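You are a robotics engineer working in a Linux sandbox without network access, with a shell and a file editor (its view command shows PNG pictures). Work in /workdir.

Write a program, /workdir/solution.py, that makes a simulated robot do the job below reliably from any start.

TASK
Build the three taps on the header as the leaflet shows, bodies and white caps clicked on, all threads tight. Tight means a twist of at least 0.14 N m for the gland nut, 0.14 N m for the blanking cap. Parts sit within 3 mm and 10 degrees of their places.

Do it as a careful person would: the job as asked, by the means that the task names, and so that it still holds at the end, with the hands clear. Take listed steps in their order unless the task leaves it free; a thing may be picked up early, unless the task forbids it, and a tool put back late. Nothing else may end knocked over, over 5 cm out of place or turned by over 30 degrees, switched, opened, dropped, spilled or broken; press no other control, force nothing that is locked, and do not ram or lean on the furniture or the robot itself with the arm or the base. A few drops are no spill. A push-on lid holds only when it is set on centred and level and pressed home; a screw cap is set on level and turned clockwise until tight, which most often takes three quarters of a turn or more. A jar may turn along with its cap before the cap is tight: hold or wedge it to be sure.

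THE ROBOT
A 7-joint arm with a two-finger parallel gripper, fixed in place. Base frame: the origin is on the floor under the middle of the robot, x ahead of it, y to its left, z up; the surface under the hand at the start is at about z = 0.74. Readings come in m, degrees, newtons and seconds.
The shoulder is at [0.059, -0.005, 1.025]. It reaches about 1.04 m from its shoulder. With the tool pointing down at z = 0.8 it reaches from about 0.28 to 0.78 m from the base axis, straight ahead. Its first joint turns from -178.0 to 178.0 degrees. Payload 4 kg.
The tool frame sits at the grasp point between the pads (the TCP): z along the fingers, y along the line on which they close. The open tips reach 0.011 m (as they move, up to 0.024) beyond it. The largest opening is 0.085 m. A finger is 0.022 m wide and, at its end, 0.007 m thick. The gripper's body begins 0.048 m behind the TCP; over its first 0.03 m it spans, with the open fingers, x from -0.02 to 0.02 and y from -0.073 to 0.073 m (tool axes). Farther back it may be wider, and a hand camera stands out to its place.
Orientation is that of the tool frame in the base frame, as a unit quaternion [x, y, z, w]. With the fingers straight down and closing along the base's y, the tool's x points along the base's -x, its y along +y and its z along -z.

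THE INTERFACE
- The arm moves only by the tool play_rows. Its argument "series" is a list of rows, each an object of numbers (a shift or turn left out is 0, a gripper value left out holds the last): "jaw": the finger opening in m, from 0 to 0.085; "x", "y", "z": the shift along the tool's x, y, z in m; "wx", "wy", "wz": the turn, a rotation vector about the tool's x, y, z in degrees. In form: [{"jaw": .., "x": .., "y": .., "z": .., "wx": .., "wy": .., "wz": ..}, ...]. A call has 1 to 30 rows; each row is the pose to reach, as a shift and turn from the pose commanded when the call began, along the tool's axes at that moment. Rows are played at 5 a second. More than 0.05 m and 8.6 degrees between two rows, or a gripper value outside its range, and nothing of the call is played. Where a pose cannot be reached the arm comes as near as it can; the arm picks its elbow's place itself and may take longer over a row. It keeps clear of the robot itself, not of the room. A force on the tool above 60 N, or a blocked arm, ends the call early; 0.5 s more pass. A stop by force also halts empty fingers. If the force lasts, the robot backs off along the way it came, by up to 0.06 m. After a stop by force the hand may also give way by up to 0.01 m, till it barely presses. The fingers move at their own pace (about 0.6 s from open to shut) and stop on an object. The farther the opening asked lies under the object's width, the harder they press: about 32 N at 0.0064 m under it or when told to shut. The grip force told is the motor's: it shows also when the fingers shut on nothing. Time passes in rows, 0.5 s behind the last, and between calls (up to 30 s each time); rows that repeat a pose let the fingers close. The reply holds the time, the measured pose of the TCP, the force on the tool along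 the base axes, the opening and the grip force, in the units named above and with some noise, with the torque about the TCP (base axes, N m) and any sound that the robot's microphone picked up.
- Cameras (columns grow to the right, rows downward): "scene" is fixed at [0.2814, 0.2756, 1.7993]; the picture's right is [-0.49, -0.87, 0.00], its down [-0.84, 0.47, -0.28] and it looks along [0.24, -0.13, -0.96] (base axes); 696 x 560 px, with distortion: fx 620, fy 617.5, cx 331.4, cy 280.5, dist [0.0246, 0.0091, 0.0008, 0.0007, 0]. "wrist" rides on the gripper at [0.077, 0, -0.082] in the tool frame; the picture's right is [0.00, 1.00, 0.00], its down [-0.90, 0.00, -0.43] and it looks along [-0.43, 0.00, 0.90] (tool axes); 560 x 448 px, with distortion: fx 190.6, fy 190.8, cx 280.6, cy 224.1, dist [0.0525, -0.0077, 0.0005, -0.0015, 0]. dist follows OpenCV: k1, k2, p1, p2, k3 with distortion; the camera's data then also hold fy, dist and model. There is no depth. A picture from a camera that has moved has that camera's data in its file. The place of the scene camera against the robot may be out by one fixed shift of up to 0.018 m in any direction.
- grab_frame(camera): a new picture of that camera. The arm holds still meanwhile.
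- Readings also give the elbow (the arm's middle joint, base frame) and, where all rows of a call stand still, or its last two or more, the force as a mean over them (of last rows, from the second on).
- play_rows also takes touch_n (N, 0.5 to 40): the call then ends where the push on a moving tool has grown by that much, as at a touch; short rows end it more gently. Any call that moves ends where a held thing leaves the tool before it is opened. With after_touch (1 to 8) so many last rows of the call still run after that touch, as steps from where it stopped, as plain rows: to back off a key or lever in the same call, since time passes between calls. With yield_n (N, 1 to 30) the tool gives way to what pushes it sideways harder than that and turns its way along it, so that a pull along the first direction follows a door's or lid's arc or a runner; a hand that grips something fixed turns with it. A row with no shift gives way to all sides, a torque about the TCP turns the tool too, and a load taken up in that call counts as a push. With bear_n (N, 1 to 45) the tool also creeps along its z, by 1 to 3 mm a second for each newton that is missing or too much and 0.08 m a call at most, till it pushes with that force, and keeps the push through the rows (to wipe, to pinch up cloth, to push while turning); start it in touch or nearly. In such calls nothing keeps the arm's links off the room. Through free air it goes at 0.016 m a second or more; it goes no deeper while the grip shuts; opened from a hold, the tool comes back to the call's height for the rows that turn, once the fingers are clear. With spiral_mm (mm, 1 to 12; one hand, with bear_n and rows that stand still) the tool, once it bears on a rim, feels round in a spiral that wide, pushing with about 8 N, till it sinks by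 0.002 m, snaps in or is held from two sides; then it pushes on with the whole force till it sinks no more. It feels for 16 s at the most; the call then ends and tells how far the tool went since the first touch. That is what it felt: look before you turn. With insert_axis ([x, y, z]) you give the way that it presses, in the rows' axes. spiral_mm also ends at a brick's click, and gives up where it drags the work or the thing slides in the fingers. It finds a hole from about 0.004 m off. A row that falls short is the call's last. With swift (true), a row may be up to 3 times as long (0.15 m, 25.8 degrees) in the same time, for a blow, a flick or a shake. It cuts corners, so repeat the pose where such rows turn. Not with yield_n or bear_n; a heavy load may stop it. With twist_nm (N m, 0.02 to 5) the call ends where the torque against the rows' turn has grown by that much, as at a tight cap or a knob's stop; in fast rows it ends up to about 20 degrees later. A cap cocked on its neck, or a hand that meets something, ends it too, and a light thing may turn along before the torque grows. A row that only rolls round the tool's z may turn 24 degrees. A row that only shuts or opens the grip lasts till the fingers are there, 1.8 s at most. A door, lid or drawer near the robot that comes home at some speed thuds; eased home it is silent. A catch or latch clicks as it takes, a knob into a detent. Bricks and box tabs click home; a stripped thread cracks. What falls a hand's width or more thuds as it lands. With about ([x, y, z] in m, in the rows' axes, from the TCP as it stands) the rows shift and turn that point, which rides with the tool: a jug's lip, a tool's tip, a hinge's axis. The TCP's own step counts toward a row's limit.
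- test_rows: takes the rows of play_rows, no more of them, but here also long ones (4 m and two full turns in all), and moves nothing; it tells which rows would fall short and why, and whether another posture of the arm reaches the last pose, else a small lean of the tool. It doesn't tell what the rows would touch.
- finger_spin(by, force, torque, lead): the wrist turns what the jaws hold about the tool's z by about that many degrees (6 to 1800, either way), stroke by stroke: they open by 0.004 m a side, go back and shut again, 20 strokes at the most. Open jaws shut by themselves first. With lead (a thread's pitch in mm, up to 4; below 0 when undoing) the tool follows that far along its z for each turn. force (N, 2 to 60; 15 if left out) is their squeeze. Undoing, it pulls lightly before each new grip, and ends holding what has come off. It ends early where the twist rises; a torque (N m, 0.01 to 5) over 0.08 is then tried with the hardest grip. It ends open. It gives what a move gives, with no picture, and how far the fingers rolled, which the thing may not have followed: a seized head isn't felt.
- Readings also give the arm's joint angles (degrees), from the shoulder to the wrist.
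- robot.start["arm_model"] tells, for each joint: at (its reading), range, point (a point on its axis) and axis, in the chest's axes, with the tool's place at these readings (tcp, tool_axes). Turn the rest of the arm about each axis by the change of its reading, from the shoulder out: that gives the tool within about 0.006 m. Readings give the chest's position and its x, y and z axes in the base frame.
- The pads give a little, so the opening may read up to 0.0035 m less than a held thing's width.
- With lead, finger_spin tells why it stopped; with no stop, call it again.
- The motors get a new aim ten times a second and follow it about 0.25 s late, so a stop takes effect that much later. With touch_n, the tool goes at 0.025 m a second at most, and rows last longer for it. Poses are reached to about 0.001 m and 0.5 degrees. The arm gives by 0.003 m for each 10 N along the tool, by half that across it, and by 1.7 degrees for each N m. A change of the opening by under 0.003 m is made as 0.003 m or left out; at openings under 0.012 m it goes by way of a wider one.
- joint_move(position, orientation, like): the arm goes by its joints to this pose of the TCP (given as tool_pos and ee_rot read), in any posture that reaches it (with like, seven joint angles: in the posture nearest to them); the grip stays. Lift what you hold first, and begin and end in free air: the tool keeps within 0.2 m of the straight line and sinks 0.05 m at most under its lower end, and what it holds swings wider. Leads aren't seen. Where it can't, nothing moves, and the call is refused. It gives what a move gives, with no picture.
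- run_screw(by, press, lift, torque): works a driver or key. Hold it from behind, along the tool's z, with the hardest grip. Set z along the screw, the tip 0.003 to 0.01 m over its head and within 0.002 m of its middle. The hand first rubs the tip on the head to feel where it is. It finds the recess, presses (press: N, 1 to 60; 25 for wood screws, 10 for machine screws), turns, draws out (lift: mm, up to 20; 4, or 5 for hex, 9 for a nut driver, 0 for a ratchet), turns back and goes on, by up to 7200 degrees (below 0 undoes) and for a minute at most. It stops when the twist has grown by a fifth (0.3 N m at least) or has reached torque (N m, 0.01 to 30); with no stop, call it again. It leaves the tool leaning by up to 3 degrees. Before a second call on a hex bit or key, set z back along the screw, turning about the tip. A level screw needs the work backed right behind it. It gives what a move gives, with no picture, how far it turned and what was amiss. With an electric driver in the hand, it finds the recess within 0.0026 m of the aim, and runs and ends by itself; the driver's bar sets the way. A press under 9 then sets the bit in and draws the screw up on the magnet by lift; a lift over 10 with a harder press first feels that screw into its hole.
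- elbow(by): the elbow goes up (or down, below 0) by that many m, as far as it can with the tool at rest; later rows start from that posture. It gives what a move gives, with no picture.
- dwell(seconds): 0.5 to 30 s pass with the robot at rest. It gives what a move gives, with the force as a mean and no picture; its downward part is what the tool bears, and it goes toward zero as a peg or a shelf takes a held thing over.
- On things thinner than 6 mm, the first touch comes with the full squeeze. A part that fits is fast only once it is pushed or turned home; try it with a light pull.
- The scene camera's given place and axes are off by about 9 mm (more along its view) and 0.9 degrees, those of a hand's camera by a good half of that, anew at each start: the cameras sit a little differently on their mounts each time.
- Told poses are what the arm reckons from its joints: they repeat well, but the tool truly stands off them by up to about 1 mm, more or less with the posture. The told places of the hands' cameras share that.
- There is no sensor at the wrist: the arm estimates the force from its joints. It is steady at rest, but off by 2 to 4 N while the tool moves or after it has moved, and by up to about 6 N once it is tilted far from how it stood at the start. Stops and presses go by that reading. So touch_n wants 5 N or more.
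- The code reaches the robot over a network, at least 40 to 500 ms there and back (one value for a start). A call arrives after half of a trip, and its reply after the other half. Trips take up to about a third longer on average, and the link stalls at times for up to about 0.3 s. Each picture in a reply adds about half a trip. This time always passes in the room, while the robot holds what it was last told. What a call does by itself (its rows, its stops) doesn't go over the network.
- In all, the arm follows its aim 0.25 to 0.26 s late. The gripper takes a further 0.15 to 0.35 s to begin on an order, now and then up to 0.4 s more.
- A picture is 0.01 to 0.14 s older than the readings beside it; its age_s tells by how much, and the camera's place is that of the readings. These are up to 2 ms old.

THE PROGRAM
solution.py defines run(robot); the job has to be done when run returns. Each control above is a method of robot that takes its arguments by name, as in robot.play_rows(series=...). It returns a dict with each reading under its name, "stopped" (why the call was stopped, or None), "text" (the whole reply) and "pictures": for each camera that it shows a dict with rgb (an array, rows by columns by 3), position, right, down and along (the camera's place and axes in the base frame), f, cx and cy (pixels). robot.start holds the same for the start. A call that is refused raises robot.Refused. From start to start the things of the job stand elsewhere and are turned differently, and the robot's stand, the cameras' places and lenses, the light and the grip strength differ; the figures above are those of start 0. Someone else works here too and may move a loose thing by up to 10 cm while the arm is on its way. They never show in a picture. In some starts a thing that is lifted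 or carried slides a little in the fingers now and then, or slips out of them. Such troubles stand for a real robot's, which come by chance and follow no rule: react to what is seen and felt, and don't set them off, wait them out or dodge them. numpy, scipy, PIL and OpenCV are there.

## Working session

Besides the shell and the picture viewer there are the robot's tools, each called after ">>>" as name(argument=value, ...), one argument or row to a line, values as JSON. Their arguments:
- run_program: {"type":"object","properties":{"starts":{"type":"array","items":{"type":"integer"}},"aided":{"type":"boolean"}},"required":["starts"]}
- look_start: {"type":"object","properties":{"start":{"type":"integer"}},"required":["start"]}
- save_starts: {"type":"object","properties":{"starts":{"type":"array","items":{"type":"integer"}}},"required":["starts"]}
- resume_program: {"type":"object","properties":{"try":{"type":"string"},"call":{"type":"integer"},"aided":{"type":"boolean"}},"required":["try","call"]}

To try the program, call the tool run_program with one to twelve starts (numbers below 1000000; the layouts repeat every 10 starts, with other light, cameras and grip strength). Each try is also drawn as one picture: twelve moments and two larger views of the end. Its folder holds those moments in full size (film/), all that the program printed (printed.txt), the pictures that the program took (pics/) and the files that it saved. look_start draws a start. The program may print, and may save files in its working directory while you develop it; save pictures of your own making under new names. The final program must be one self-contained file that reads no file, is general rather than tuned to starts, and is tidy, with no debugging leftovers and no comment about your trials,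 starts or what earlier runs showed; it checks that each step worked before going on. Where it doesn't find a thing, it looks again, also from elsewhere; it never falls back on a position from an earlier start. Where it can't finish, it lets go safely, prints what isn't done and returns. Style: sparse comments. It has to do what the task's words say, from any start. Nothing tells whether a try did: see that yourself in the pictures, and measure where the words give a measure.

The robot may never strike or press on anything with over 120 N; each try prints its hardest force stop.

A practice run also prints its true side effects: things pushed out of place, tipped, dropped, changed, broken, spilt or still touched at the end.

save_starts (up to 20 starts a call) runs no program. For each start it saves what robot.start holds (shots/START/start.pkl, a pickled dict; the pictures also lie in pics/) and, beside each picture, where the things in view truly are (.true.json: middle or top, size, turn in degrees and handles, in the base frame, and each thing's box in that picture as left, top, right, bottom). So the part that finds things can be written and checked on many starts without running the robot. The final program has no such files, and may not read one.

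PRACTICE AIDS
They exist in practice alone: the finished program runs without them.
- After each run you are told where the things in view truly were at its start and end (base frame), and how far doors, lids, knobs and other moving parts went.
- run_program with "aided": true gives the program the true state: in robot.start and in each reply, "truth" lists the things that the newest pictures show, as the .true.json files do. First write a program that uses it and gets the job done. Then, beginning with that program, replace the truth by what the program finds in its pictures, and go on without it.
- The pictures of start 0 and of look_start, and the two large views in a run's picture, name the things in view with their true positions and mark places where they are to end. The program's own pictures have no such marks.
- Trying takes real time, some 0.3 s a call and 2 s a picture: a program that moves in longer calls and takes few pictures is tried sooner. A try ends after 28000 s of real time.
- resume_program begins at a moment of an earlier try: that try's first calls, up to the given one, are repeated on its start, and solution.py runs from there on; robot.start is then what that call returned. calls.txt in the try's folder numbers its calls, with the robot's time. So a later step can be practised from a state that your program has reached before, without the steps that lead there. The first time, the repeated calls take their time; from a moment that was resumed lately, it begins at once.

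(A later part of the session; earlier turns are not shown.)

```bash
cd /workdir/src; sed -n 1,400p c_job.py
```

```text
from b_arm import *  # DEV
def note(*a, **k): pass  # DEV


# ---------------------------------------------------------------- the job

@dataclass(frozen=True)
class Step:
    kind: Kind
    outlet: int
    seat: float  # height of the part's foot over the outlet's top, when home
    entry: float  # height of the top of what it goes onto
    rest: float  # how far short of home it stops, before it is let go, pushed or turned
    leeway: float  # if it stops more than this earlier, it has caught on an edge
    turn: float = 0

    @property
    def place(self):
        return frame(OUTLETS[self.outlet] + (0, 0, self.seat), self.turn)

    def __str__(self):
        return f"{self.kind.name} on the {('HOT', 'COLD', 'RINSE', 'spare')[self.outlet]} outlet"


TIGHT = 0.14
PITCH = 2
TRAY_FLOOR, PLATE_TOP = 4, 10.5
REGRIP = 4  # the cost of setting a part down to grip it afresh
TAPS = range(3)
STEPS = ([Step(SEAL, i, -24, 0, 20, 1) for i in TAPS] + [Step(BODY, i, -16, 0, 1.5, 8, -90) for i in TAPS]
         + [Step(SPINDLE, i, 4, 34, 0, 15) for i in TAPS] + [Step(NUT, i, 23, 61, 6, 2.5) for i in TAPS]
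         + [Step(HANDLES[i], i, 39, 61, 0, 6) for i in TAPS] + [Step(CAP, i, 53, 61, 2, 3) for i in TAPS]
         + [Step(BLANK, 3, -16, 0, 6, 5)])


@dataclass(eq=False)
class Part:
    kind: Kind
    pose: np.ndarray
    score: float

    @property
    def at(self):
        return moved(self.pose, self.kind.middle)

    def near(self, at, within):
        return norm(self.at[:2] - at[:2]) < within

    @property
    def points(self):
        return moved(self.pose, self.kind.solid.points[::5])


@dataclass
class Grip:
    """A part's pose in the tool's frame, and the opening at which the pads meet it."""
    kind: Kind
    pose: np.ndarray
    width: float
    rest: np.ndarray | None = None  # how a fallen part is to meet the bench when it is set down

    @property
    def wide(self):
        return self.width + (7 if self.kind is SEAL else 10)


def grips(kind):
    """The ways to hold a standing part, as (cost, grip). A seal is taken by its wall."""
    for turn in range(0, 360, 90 if kind in HANDLES or kind is SPINDLE else 10):
        by_wings = kind in HANDLES and turn % 180 != 0
        for lean in (0, 5, 10, 15, 20, 25, 30, 35, 40, 45, -5, -10, -15):
            for shift in (0, -3, 3, -6, 6) if kind is CAP or kind in HANDLES else (0,):
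                sin, cos = np.sin(np.radians(abs(lean))), np.cos(np.radians(lean))
                width = 50 if by_wings else kind.width
                tool = frame(yaw=turn) @ hand((shift, 0, kind.tips + 10 * cos + 11 * sin), 0, lean)
                tool = tool @ frame((0, 12.8 * (kind is SEAL), 10 - tip(width)))
                cost = abs(lean) / 12 + 0.5 * (lean != 0) + abs(shift) / 3 + 2.5 * by_wings
                yield cost, Grip(kind, inv(tool), width)


def tipping_grips(kind, stance):
    """The ways to hold a fallen part near its foot, so as to set it down tipped over its edge, or only elsewhere."""
    width = np.ptp(moved(stance, np.vstack([low for low, _ in kind.solid.blocks]))[:, 1])
    axis = moved(stance, np.outer(range(14), (0, 0, 1)))
    depth = max(moved(stance, kind.middle)[2] - 8, 1)
    shifts = np.arange(-30, 40)

    def fingertips(heading, lean):
        return hand((0, 0, depth + 11 * np.sin(np.radians(abs(lean)))), heading, lean)

    def bite(tips, rest):
        x, _, z = moved(inv(tips), axis).T
        clear = moved(rest @ inv(stance) @ tips, oblong(11, 0, 0))[:, 2].min() > 0.9
        return clear * ((abs(x) < 11) & (z < 0)).sum()

    for tipping, lean, way in product((90 if kind is SPINDLE else 75, 0), range(-35, 56, 5), (1, -1)):
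        after = lean - way * tipping
        if -35 <= after <= 55:
            rest, tips = kind.grounded(frame(pitch=tipping) @ stance), fingertips(90 - 90 * way, lean)
            bites = np.array([bite(frame((shift, 0, 0)) @ tips, rest) for shift in shifts])
            tool = frame((shifts[bites == bites.max()].mean(), 0, 0)) @ tips @ frame((0, 0, -tip(width)))
            cost = ((lean - 10) ** 2 + (after - 10) ** 2) / 1000 + 7 * (tipping == 0)
            for turn in range(0, 360, kind.period or 30) if stance[2, 2] < -0.99 else (0,):
                yield cost, Grip(kind, inv(tool) @ stance @ frame(yaw=turn), width, rest @ frame(yaw=turn))
    if abs(stance[2, 2]) < 0.5:  # by its ends, as when it has rolled against a rim
        for heading, lean, shift in product((-90, 90), (0, 15, 30, 45), range(-8, 9, 4)):
            tool = frame((0, shift, 0)) @ fingertips(heading, lean) @ frame((0, 0, -tip(kind.height)))
            yield 7 + lean / 15 + abs(shift) / 4 * (1 + lean / 5), Grip(kind, inv(tool) @ stance, kind.height, stance)


def clutter(view, at, half, but=None):
    """Points on the sharp edges round a place: tray rims, pegs and other low things."""
    points = plane(at - half, at + half, TABLE + 13, 1)
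    uv = view.pixels(points)
    free = view.clear().copy()
    for block in but.kind.solid.blocks + but.kind.solid.pipes if but else []:
        corners = view.pixels(moved(but.pose, np.vstack(block)))
        cv2.fillConvexPoly(free, cv2.convexHull(np.int32(corners.round())), 0)
    free = cv2.erode(view.sample(free, uv), np.ones((7, 7))) > 0.99
    shade = cv2.GaussianBlur(np.log(view.sample(view.rgb, uv).mean(2) + 10), (0, 0), 1)
    sharp = abs(shade - cv2.GaussianBlur(shade, (0, 0), 1.5)) * free
    labels = cv2.connectedComponents(np.uint8(sharp > 0.025))[1]
    large = np.bincount(labels.ravel(), sharp.ravel()) > 1.5
    return points[large[labels] & (labels > 0)][::5]


def least_likeness(kind):
    return 0.18 if kind is SPINDLE else 0.3


class Job:
    def __init__(self, robot):
        self.arm = Arm(robot)
        self.header = None
        self.built = HEADER
        self.done = []
        self.loose = []
        self.doubted = []
        self.missed = []
        self.grip = None
        self.tight = False

    # ------------------------------------------------------------ getting about

    def structure(self):
        """Points on the header and on what has been built on it."""
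        points = self.built.points[::4]
        return moved(self.header, np.vstack([MAIN_PIPE, points[points[:, 2] > -30]]))

    def obstacles(self, near, but=None):
        y, z = np.mgrid[-700:700:15, 0:250:15].reshape(2, -1)
        back = np.c_[BENCH[1, 0] - 50 + 0.6 * z, y, TABLE + z]
        points = np.vstack([back, self.structure()] + [part.points for part in self.loose if part is not but])
        return points[norm(points[:, :2] - near[:2], axis=1) < 200 + 2 * (points[:, 2] - TABLE)]

    def travel(self, goal, jaw=None):
        """Up, across and down, with the fingers and what they hold over everything on the way."""
        arm, grip = self.arm, self.grip
        if abs(arm.reply['joint angles'][4]) > 110:  # the wrist has flipped over
            self.stand_back()
        top, hang = TABLE + 62, 25
        if self.header is not None:
            points = self.structure()
            way = np.linspace(arm.aim[:2, 3], goal[:2, 3], 30)
            berth = 120 if max(arm.aim[2, 2], goal[2, 2]) < -0.95 else 170
            top = points[norm(points[:, None, :2] - way, axis=2).min(1) < berth, 2].max(initial=top)
        if grip:
            hang = 8 + max(hang, *(pose[2, 3] - moved(pose @ grip.pose, grip.kind.solid.points)[:, 2].min()
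                                   for pose in (arm.aim, goal)))
        height = top + hang + 6
        corners = [raised(pose, height - pose[2, 3]) for pose in (arm.aim, goal) if pose[2, 3] < height - 1]
        arm.move(*corners, goal, jaw=None if grip else jaw, pace=30 if grip else 40)

    def stand_back(self):
        """Raises the hand well over the bench, with the arm in a plain posture."""
        arm, pose = self.arm, hand((480, 0, TABLE + 300), 0, 12)
        if arm.aim[2, 3] < TABLE + 240 or arm.aim[0, 3] > 600:
            with suppress(Trouble):
                arm.move(raised(arm.aim, max(TABLE + 220 - arm.aim[2, 3], 0)), pose)
        if arm.pose[2, 3] > TABLE + 215:
            arm.unwind(pose)

    def look_down(self, at, clear=95, aside=0, unlike=()):
        """A picture of a place from above, or from aside, and then not from the side of these cameras."""
        arm = self.arm
        obstacles = self.obstacles(at)
        sides = [bearing(camera[:2, 3] - at[:2]) for camera in unlike if norm(camera[:2, 3] - at[:2]) > 20]
        options = []
        for heading, lean, more, shift in product(range(0, 360, 15), (0, 15, 30, 45), (0, 40, 85), {aside, -aside}):
            pose = hand((0, 0, TABLE + clear + more), heading, lean)
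            camera = (pose @ arm.mount)[:3, 3]
            back = (camera[2] - TABLE) * np.tan(np.radians(max(lean - 10, 0)))
            eye = moved(frame(at, heading), (-back, shift, 0))[:2]
            pose[:2, 3] = eye - camera[:2]
            cost = arm.effort(pose) + abs(arm.roll(pose) - arm.roll(arm.aim)) / 200 + lean / 30 + more / 40
            alike = sum(max(70 - abs(wrap(bearing(eye - at[:2]) - side)), 0) for side in sides)
            options.append((cost + alike / 15, pose))
        self.travel(cheapest(options, lambda pose: crowding(pose, arm.opening, obstacles, 15))[1])
        return arm.look()

    # ------------------------------------------------------------ finding things

    def sweep(self, x=595):
        views = []
        for y in np.linspace(-430, 430, 6) * (1 if self.arm.aim[1, 3] < 0 else -1):
            self.travel(hand((x, y, TABLE + 225), 0, 12), jaw=0)
            views.append(self.arm.look())
        return views

    def seek_header(self, views):
        score, header = find_header(views)
        if score < 0.4:
            views += self.sweep(450)
            score, header = find_header(views)
        if score < 0.2:
            raise Trouble('the header is nowhere to be seen')
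        return header

    def survey(self):
        """Finds the header, calibrates the camera on it, and finds the parts."""
        self.stand_back()
        views = self.sweep()
        self.header = header = self.seek_header(views)
        middle = moved(header, (34, -20, -20))
        azimuth = self.arm.azimuth(middle)
        close = []
        for roll, lean, side in ((0, 30, 0), (0, -15, 0), (100, 0, 25), (125, 0, 0), (40, 0, 0), (-45, 0, 0),
                                 (-100, 0, -25), (-125, 0, 0), (-90, -25, 0), (-90, 30, 0)):
            pose = hand((0, 0, header[2, 3] + 55), azimuth + roll, lean, side)
            camera = pose @ self.arm.mount
            sight = 0.7 * unit(camera[:3, :3] @ (0, -0.25, 1)) + (0, 0, -0.3)
            pose[:2, 3] = (middle - camera[:3, 3] - sight * (middle[2] - camera[2, 3]) / sight[2])[:2]
            self.travel(pose)
            close.append(self.arm.look())
        self.header = calibrate(close + views, header, self.arm.mount)
        note('calibrated', job=self, views=close + views)
        if mean_support(close, HEADER, self.header) < 0.4:
            raise Trouble('the header could not be measured')
        self.take_stock(views)

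    def measure_header(self):
        """Finds the header anew, in case it has been shifted; the pictures taken of it."""
        for attempt in range(3):
            if attempt:
                header = self.seek_header(self.sweep())
                self.header = raised(header, self.header[2, 3] - header[2, 3])
            views = [self.look_down(moved(self.header, at), 190) for at in ((-40, -25, 0), (110, -25, 0))]
            header = fit(views, self.built, self.header, (5, 5, 0.01, 0.01, 0.01, 3), (5, 3, 2, 1.5, 1.5))
            note('header', job=self, header=header, views=views)
            if mean_support(views, self.built, header) > 0.3:
                self.header = header
                return views
        raise Trouble('the header is nowhere to be seen')

    def header_stands(self, view, step):
        header = fit([view], self.built, self.header, (3, 3, 0.01, 0.01, 0.01, 1))
        shift = moved(header, OUTLETS[step.outlet]) - moved(self.header, OUTLETS[step.outlet])
        note('stands', job=self, view=view, header=header, shift=shift)
        return mean_support([view], self.built, header) > 0.25 and norm(shift) < 2

    def floors(self, at):
        on_plate = (abs(moved(inv(self.header), at)[:2] - (34, -15)) < (145, 60)).all()
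        return self.header[2, 3] - OUTLET_HEIGHT + np.array([PLATE_TOP] if on_plate else [0, TRAY_FLOOR])

    def wanted(self):
        return Counter(step.kind for step in STEPS if step not in self.done)

    def take_stock(self, views):
        """Lists the loose parts, and adds pictures from elsewhere if any are missing."""
        self.list_parts(views)
        if self.wanted() - Counter(part.kind for part in self.loose):
            views += self.sweep(450)
            self.list_parts(views)

    def list_parts(self, views):
        self.loose = []
        for kind in [BODY, SEAL, BLANK, *HANDLES, SPINDLE, NUT, CAP]:
            if self.wanted()[kind]:
                self.loose += self.credible(views, kind, find(views, kind, self.floors))
        note('stock', job=self)

    def credible(self, views, kind, found, but=None):
        """The finds that look right, and are not where the header or a likelier part is."""
        parts = []
        for score, pose in found:
            part = Part(kind, pose, score * whiteness(views, kind, pose))
            rivals = parts + [other for other in self.loose
                              if other is not but and (other.kind.hue is not None or other.score > 0.7 * part.score)]
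            taken = np.vstack([self.structure()] + [other.points for other in rivals])
            if (part.score > least_likeness(kind) and norm(taken[:, :2] - part.at[:2], axis=1).min() > 6.5
                    and not any(other.near(part.at, 12) for other in rivals)):
                parts.append(part)
        return parts

    def trust(self, part):
        return part.score - 0.15 * sum(part.near(at, 10) for at in self.doubted)

    def sight(self, kind):
        """A loose part of this kind, and a new picture of it from above."""
        parts = [part for part in self.loose if part.kind is kind and part.pose[2, 2] > 0.999]
        if not parts:
            raise Trouble(f'no {kind.name} is to be seen')
        part = max(parts, key=self.trust)
        at = part.at
        self.doubted.append(at)
        view = self.look_down(at, aside=50 * (kind is SPINDLE))  # brass glares from straight above
        found = [settle([view], kind, part.pose, self.floors), locate([view], kind, at, self.floors),
                 *find([view], kind, self.floors, (at - 40, at + 40), 2)]
        note('sight', kind=kind, found=found)
        for score, pose in sorted(found, key=lambda one: -one[0]):
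            if score > least_likeness(kind) and part.near(pose[:, 3], 15):
                part.pose = pose
                return part, view
        raise Trouble(f'the {kind.name} is no longer there')

    # ------------------------------------------------------------ handling

    def placing(self, step, grip, obstacles):
        """The best turn of the part on its outlet for this grip, as (cost, the tool's pose when it is home)."""
        options = []
        for turn in range(0, 360, int(step.kind.period) or 15):
            tool = self.header @ step.place @ frame(yaw=turn) @ inv(grip.pose)
            effort = min(self.arm.effort(raised(tool, step.entry - step.seat + 6)), 2 * REGRIP)
            options.append((effort + abs(wrap(bearing(tool[:, 0]) - self.heading(step))) / 300, tool))
        return cheapest(options, lambda tool: 4 * crowding(tool, grip.wide, obstacles))

    def heading(self, step):
        """The way along the header that the camera best faces."""
        along = bearing(self.header[:, 0])
        roll = wrap(along - self.arm.azimuth(moved(self.header, OUTLETS[step.outlet])))
        return along + 180 * (abs(roll) > 125)

    def over(self, step, tips, opening):
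        """The hand upright over an outlet, its fingertips that far above the foot of the seated part."""
        at = moved(self.header, OUTLETS[step.outlet] + (0, 0, step.seat + tips + tip(opening)))
        return hand(at, self.heading(step))

    def neighbours(self, step):
        axis = moved(self.header, OUTLETS[step.outlet])
        points = self.obstacles(axis)
        return points[norm(points[:, :2] - axis[:2], axis=1) > 27]

    def plan_grip(self, part, view, step=None):
        """The best grip on a part, with an eye to fitting it if a step is given."""
        arm, kind = self.arm, part.kind
        obstacles = self.obstacles(part.at, part)
        edges = clutter(view, part.at, 60, part)
        neighbours = step and self.neighbours(step)
        stance = kind.stance(part.pose)
        options = []
        for cost, grip in grips(kind) if stance is kind.stances[0] else tipping_grips(kind, stance):
            tool = part.pose @ inv(grip.pose)
            cost += 3 * sum(norm((tool - bad)[:3, 3]) < 4 and tool[:3, 1] @ bad[:3, 1] > 0.95 for bad in self.missed)
            options.append((cost + arm.effort(raised(tool, 25)) + abs(arm.roll(tool) - arm.roll(arm.aim)) / 400, grip))

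        def extra(grip):
            tool = part.pose @ inv(grip.pose)
            tips = moved(tool, oblong(11, grip.wide / 2 + 7, tip(grip.width)))
            return (4 * crowding(tool, grip.wide, obstacles) + crowding(tool, grip.wide, edges, 3)
                    + max(self.floors(part.at).min() - tips[:, 2].min(), 0)
                    + (min(self.placing(step, grip, neighbours)[0], REGRIP) if step else 0))

        cost, grip = cheapest(options, extra)
        note('plan', cost=cost, grip=grip, part=part, obstacles=edges)
        return grip

    def pick(self, step):
        arm, kind = self.arm, step.kind
        part, above = self.sight(kind)
        views = [above]
        grip = self.plan_grip(part, above, step)
        tool = part.pose @ inv(grip.pose)
        low = tool @ frame((0, 0, (kind.height - kind.tips + 8) / tool[2, 2]))
        if norm((low @ arm.mount - above.camera)[:2, 3]) < 50 or kind is SPINDLE:
            views.append(self.look_down(part.at, aside=65, unlike=(above.camera, low @ arm.mount)))
        self.travel(raised(low, max(TABLE + 85 - low[2, 3], 5)), jaw=grip.wide)
        if not arm.descend(low, pace=5):
            raise Trouble('something is in the way of the hand')
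        arm.move(low)
        views.append(arm.look())
        planned = part.pose
        part.pose = (locate(views, kind, part.at, self.floors) if kind is BODY
                     else settle(views, kind, planned, self.floors))[1]
        note('pick', part=part, score=likeness(views[-1:], kind, part.pose), views=views)
        if likeness(views[-1:], kind, part.pose) < 0.6 * least_likeness(kind) or planned[:, 0] @ part.pose[:, 0] < 0.98:
            raise Trouble(f'the {kind.name} is no longer there')
        arm.move(raised(part.pose @ inv(grip.pose), kind.height - kind.tips + 4))
        self.grasp(part, grip)
        self.doubted.pop()

    def grasp(self, part, grip):
        arm = self.arm
        tool = part.pose @ inv(grip.pose)
        by_stem = grip.width == SPINDLE.width
        self.missed.append(tool)
        if not arm.descend(tool, 2 if grip.rest is None else 4, pace=3):
            raise Trouble('something is in the way of the fingers')
        arm.jaw(max(grip.width - 7, 0))
        if by_stem and 1 < arm.opening - grip.width < 3:  # held across the corners of its square
            tool = frame(part.at, -40 * np.sign(arm.roll(tool))) @ frame(-part.at) @ tool
```

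```bash
cd /workdir/src; sed -n 400,740p c_job.py
```

```text
            tool = frame(part.at, -40 * np.sign(arm.roll(tool))) @ frame(-part.at) @ tool
            arm.jaw(grip.wide)
            arm.move(tool)
            arm.jaw(0)
        note('gripped', arm=arm)
        if abs(arm.opening - grip.width) > (1 if by_stem else 2.5):
            raise Trouble(f'the fingers missed the {part.kind.name}')
        grip.pose[:3, 3] += (inv(arm.pose) @ tool)[:3, 3] * (1, 0, 1)
        self.grip = grip
        self.loose.remove(part)
        self.missed.pop()
        arm.lift(20, pace=5)

    def holding(self):
        return self.grip is not None and self.arm.opening > self.grip.width - 3.5

    def held_as_taken(self, view):
        kind = self.grip.kind
        pose = fit([view], kind.solid, view.tool @ self.grip.pose, (0.5, 0.5, 0.5, 0.01, 0.01, 1), (1.5, 1.5))
        note('hold', score=mean_support([view], kind.solid, pose))
        return mean_support([view], kind.solid, pose) > (0.1 if kind in (NUT, CAP) else 0.2)

    def set_down(self):
        """Puts the held part on a free patch of the bench, within easy reach."""
        arm, grip = self.arm, self.grip
        near = np.array([480, np.clip(arm.aim[1, 3], -300, 300), TABLE])
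        self.travel(hand(near + (-90, 0, 220), 0, 10))
        view = arm.look()
        obstacles = self.obstacles(near)
        things = np.vstack([obstacles, clutter(view, near, 260)])
        spots = plane(near - (80, 160, 0), near + (100, 161, 0), TABLE, 20).reshape(-1, 3)
        seen = view.sample(view.clear(), view.pixels(spots[:, None] + ring(45, 0))).min(1) > 0
        room = norm(spots[:, None, :2] - things[:, :2], axis=2).min(1, initial=80) * seen
        # a fallen part also needs room for the next grip on it
        hands = [inv(grip.pose)] if grip.rest is None else [grip.rest @ inv(grip.pose), hand((0, 0, 25), 0, 50)]
        options = []
        for cost, spot in zip(norm(spots - near, axis=1) / 200 - room / 10, spots):
            for yaw in range(0, 360, 30):
                tools = frame(spot, yaw) @ hands
                effort = sum(arm.effort(raised(tool, 30)) for tool in tools) + abs(arm.roll(tools[0])) / 300
                options.append((cost + effort, tools))
        tool = cheapest(options, lambda tools: sum(4 * crowding(tool, grip.wide, obstacles, 15) for tool in tools))[1][0]
        self.travel(raised(tool, 35))
        arm.descend(raised(tool, -15), 16, pace=3)
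        self.loose.append(Part(grip.kind, tool @ grip.pose, 1))
        note('set down', arm=arm, room=room.max())
        self.release()
        return self.loose[-1]

    def release(self):
        arm, grip = self.arm, self.grip
        arm.jaw(grip.wide if grip else min(arm.opening + 10, 85))
        self.grip = None
        if grip and grip.rest is not None:
            arm.move(arm.aim @ frame((0, 0, -40)), pace=5)
        arm.lift(32)

    def let_go(self):
        if self.holding():
            self.arm.lift(20)
            self.set_down()
        else:
            self.release()

    def stand_up(self, part):
        """Looks closely at a part, and moves and tips it until it stands level; False if there is none."""
        kind = part.kind
        for handled in range(6):
            views = []
            for aside in (0, 110, 110, 110, 110):
                views.append(self.look_down(part.at, 110, aside, [view.camera for view in views]))
            found = search(views, kind, self.floors, (part.at - 60, part.at + 60), 5)
            found = [(score, pose) for score, pose in found
                     if score > 0.38 and not (handled and pose[:, 2] @ part.pose[:, 2] < -0.7)]
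            found = self.credible(views, kind, found, but=part)
            note('examined', part=part, found=found)
            if not found:
                self.doubted.append(part.at)
                return False
            self.loose = [other for other in self.loose if other is not part and not other.near(found[0].at, 14)]
            part = found[0]
            self.loose.append(part)
            if part.pose[2, 2] > 0.99 and abs(self.floors(part.at) - part.pose[2, 3]).min() < 3:
                part.pose = frame(part.at - kind.middle, bearing(part.pose[:, 0]))
                return True
            grip = self.plan_grip(part, views[0])
            tool = part.pose @ inv(grip.pose)
            self.travel(raised(tool, max(TABLE + 100 - tool[2, 3], 45)), jaw=grip.wide)
            self.grasp(part, grip)
            part = self.set_down()
        raise Trouble(f'the {kind.name} does not stay upright')

    def recover(self, kind, views, known):
        """Makes sure of the parts of a kind that are not where they were known to stand, or are missing."""
        listed = [part for part in self.loose if part.kind is kind]
        suspects = [part for part in listed if not any(part.near(other.at, 6) for other in known)]
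        missing = self.wanted()[kind] - len(listed) + len(suspects)
        if missing > 0:
            suspects += self.credible(views, kind, search(views, kind, self.floors, BENCH - (45, 0), 15))
        note('suspects', missing=missing, found=suspects)
        for part in sorted(suspects, key=self.trust, reverse=True)[:4]:
            if missing > 0:
                missing -= self.stand_up(part)

    def offer(self, step, wary):
        """Brings the held part down on its outlet as far as it goes freely; if wary, only if its hold looks right."""
        arm = self.arm
        clear = step.entry - step.seat
        for attempt in range(2):
            cost, home = self.placing(step, self.grip, self.neighbours(step))
            if cost > REGRIP:
                raise Trouble('it has to be gripped another way')
            self.travel(raised(home, clear + 16))
            view = arm.look()
            if wary and not self.held_as_taken(view):
                raise Trouble('it has slid in the fingers')
            if attempt or self.header_stands(view, step):
                break
            self.measure_header()
        for shift in [(0, 0, 0), (0, 0.6, 0), *ring(0.7, 0, 4), *ring(1.5, 0, 6)]:
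            if not self.holding():
                raise Trouble('it has slipped out')
            tool = frame(home[:3, :3] @ shift * (1, 1, 0)) @ home
            arm.move(raised(tool, clear + (4 if any(shift) else 12)), pace=8)
            arm.descend(raised(tool, step.rest - 5), 8, pace=2.5)
            short = arm.pose[2, 3] - home[2, 3] - step.rest
            note('touch', arm=arm, short=short, tool=tool)
            if short < step.leeway:
                return self.release()
            if short + step.rest > clear + 2.5:
                break
            arm.lift(clear + 4 - short - step.rest)
        raise Trouble('it does not go on')

    # ------------------------------------------------------------ fastening

    def inspect(self, step):
        """The pose of the part on an outlet in the frame of its seat, or None if it is not there."""
        kind = step.kind
        tool = self.over(step, step.entry - step.seat + kind.height + 4, 45)
        self.travel(tool @ frame((-35 * (kind is BODY), 0, 0)), jaw=45)
        views = [self.arm.look()]
        home = self.header @ step.place

        def score(pose):
            return likeness(views, kind, pose, kind.solid)

        pose = max((raised(home, gap) for gap in np.arange(-1, step.entry - step.seat + 2, 0.5)), key=score)
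        if kind.period > 90:
            pose = best_turn(views, kind.solid, pose, np.arange(0, kind.period, 2) - kind.period / 2)
        poses = [fit(views, kind.solid, pose, (0.1, 0.1, 2, 0.01, 0.01, 3 if kind.period > 90 else 0.01), (1.5, 1.5))]
        if kind is SEAL:
            poses += [fit(views, kind.solid, home @ frame((0, 0, 18), yaw, 22), (1.5, 1.5, 2, 8, 8, 0.01))
                      for yaw in range(0, 360, 45)]
        pose = max(poses, key=score)
        note('inspect', job=self, step=step, pose=pose, score=score(pose), offset=inv(home) @ pose)
        return inv(home) @ pose if score(pose) > (0.3 if kind.hue is None else 0.06) else None

    def press(self, step, opening, start, force):
        """Pushes the part down with the fingertips."""
        arm = self.arm
        home = self.over(step, step.kind.height, opening)
        arm.move(raised(home, start + 4), jaw=opening)
        arm.feel(raised(home, -1 - 0.8 * force), force, pace=1.5 if start < 10 else 3)
        note('click', arm=arm, short=arm.pose[2, 3] - home[2, 3])
        arm.move(raised(home, start + 12), pace=8)

    def close_on(self, tool, width):
        arm = self.arm
        arm.move(raised(tool, 25), jaw=width + 10)
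        if not arm.descend(tool):
            raise Trouble('something is in the way of the fingers')
        arm.jaw(width - 9)
        if abs(arm.opening - width) > 3:
            raise Trouble('the fingers missed it')

    def unhook(self, step, offset):
        """Lifts off a seal that hangs askew on the rim of its outlet."""
        pose = self.header @ step.place @ offset
        wall = moved(pose, ring(15.5, 4))
        at = np.r_[wall[wall[:, 2].argmax(), :2], self.header[2, 3] + 1 + tip(SEAL.width)]
        inwards = bearing(pose[:2, 3] - at[:2])
        tool = min((hand(at, inwards + turn) for turn in (-90, 90)), key=self.arm.effort)
        self.close_on(tool, SEAL.width)
        level = frame(at, inwards) @ frame((12.8, 0, -tip(SEAL.width) - 1))
        self.grip = Grip(SEAL, inv(tool) @ level, SEAL.width)
        self.let_go()

    def straighten(self, step, gap, turn):
        arm, kind = self.arm, step.kind
        tools = [self.over(step, gap + kind.tips, kind.width) @ frame(yaw=yaw)
                 for yaw in range(0, 360, 30 if kind is BODY else 180)]
        tool = min(tools, key=lambda tool: abs(arm.roll(tool) + turn / 2))
        self.close_on(tool @ frame(yaw=-turn), kind.width)
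        arm.move(tool)
        self.release()

    def screw(self, step, gap):
        """Runs the part down its thread stroke by stroke, until it has proved tight three times running."""
        arm, kind = self.arm, step.kind
        top = self.over(step, gap + kind.tips + 1, kind.width)[:3, 3]
        first, stroke = (arm.azimuth(top) + 120, 240) if kind is NUT else (self.heading(step) + 40, 80)
        self.close_on(hand(top, first), kind.width)
        turned = proofs = 0
        stiff = False

        def sunk(turn):
            return min(PITCH * turn / 360, max(gap, 0) + 0.5)

        while PITCH * turned / 360 < gap + 6:
            if stiff or proofs:
                twist = self.try_twist()
            else:
                twist = None
                poses = [arm.aim @ frame((0, 0, sunk(turned + turn) - sunk(turned)), turn)
                         for turn in range(8, stroke + 1, 8)]
                stiff = arm.play(poses, twist_nm=0.3) or PITCH * (turned + stroke) / 360 > gap + 1
                note('stroke', arm=arm, stiff=stiff)
            back = max((first - bearing(arm.aim[:, 0]) + 20) % 360 - 20, 1)
            turned += back
            if twist is not None:
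                arm.jaw(kind.width + 9)
                note('slack', arm=arm)
                stiff, proofs = False, (proofs + 1) * (twist - arm.reply['moment'][2] > 2.2 * TIGHT)
                if proofs == 3:
                    self.tight = True
                    return arm.lift(32)
            poses = [arm.aim @ frame(yaw=-turn) for turn in np.linspace(0, back, int(back / 23) + 2)]
            arm.play(poses + [hand(top - (0, 0, sunk(turned)), first)] * 4,
                     [(0, kind.width + 9), (len(poses) + 2, kind.width - 9)])
        raise Trouble('it does not get tight')

    def try_twist(self):
        """Turns on by degrees; the greatest twist felt, in N m."""
        twists = []
        while len(twists) < 11 and max(twists, default=0) < 0.5:
            self.arm.play([self.arm.aim @ frame(yaw=turn) for turn in (2, 4, 4)])
            twists.append(self.arm.reply['moment'][2])
        note('twists', twists=twists)
        return max(twists)

    def secure(self, step):
        """Pushes or screws a part home; False if it is not on its outlet."""
        kind = step.kind
        for attempt in range(5):
            offset = self.inspect(step)
            if offset is None:
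                return False
            gap, turn, tilt = offset[2, 3], bearing(offset[:, 0]), np.degrees(np.arcsin(norm(offset[:2, 2])))
            if kind is SEAL and gap > 2.5 and tilt > (10 if attempt else 21):
                self.unhook(step, offset)
                return False
            if kind is SEAL and gap > 2.5:
                self.press(step, 29.5, 24, 7)
            elif kind.period > 90 and abs(turn) > 5:
                self.straighten(step, gap, turn)
            elif kind in (BODY, CAP) and 'snap' not in self.arm.heard:
                self.press(step, 0, max(gap + 2, 4), min(28 + 6 * attempt, 40))
            elif kind in (NUT, BLANK) and (gap > 2 or not self.tight):
                self.screw(step, gap)
            elif gap > (5 if kind is SPINDLE else 2.5):
                self.press(step, 14 * (kind in HANDLES), max(gap + 2, 8), 8)
            else:
                return True
        raise Trouble('it does not go home')

    # ------------------------------------------------------------ the whole job

    def regroup(self, kind):
        known = [part for part in self.loose if self.trust(part) == part.score]
        self.let_go()
        self.stand_back()
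        views = self.measure_header() + self.sweep()
        self.take_stock(views)
        self.recover(kind, views, known)

    def complete(self, step):
        offered = False
        for attempt in range(8):
            try:
                if attempt:
                    offered = offered and not self.holding()
                    self.regroup(step.kind)
                if not offered:
                    self.pick(step)
                    if self.placing(step, self.grip, self.neighbours(step))[0] > REGRIP:
                        self.set_down()
                        self.pick(step)
                    offered, self.tight, self.arm.heard = True, False, ''
                    self.offer(step, wary=attempt % 3 < 2)
                if self.secure(step):
                    return
                offered = False
                print(f'{step}: it is not on the outlet')
            except Trouble as trouble:
                print(f'{step}: {trouble}')
                note('trouble', job=self)
        raise Trouble(f'the {step} could not be fitted')

    def work(self):
        try:
            self.survey()
        except Trouble as trouble:
            print(f'Looking again: {trouble}')
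            self.arm.mount = MOUNT.copy()
            self.survey()
        for step in STEPS:
            note('step', step=step, arm=self.arm)
            self.complete(step)
            self.done.append(step)
            self.built = self.built.joined(step.kind.solid, step.place)
            if step.outlet == 2:
                self.measure_header()
        for step in STEPS:
            if step.kind in HANDLES:  # the handles alone can still be turned by a touch
                self.done.remove(step)
                if self.secure(step):
                    self.done.append(step)

    def withdraw(self):
        for _ in range(2):
            with suppress(Trouble):
                if self.grip or self.arm.reply['grasp_force'] > 5:
                    self.let_go()
        with suppress(Trouble):
            if self.holding():
                self.arm.descend(raised(self.arm.aim, TABLE + 15 - self.arm.aim[2, 3]))
                self.release()
        self.stand_back()


def run(robot):
    job = Job(robot)
    try:
        job.work()
    except Trouble as trouble:
        print(f'Stopped: {trouble}')
    job.withdraw()
    undone = [str(step) for step in STEPS if step not in job.done]
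    print('Not done: ' + '; '.join(undone) if undone else 'The three taps are built and the spare outlet is capped.')
```

```bash
cd /workdir; src/build; wc -l solution.py; cat dev/sm; cat dev/st; df -h /workdir | tail -1; du -sh runs
```

```text
1587 solution.py
#!/bin/sh
for d in /workdir/runs/$1_*; do echo "#### $d"; grep -v '^$' $d/printed.txt | awk '/calibrated/{print;next} /^  step/{last=$0;next} /^[^ ]|STOP|^  File|Error|set down|heard: [^s]/{if(last!=""){print last; last=""} print} END{print "LAST", last}' | cut -c1-${2:-200}; done
#!/bin/sh
# st run start 'step text' [lines]
grep -v '^$' /workdir/runs/$1_start$2/printed.txt | sed -n "/step =.*$3/,\$p" | head -${4:-20} | cut -c1-${5:-190}
/dev/vda        252G  5.0G   77G   7% /
3.6G	runs
```

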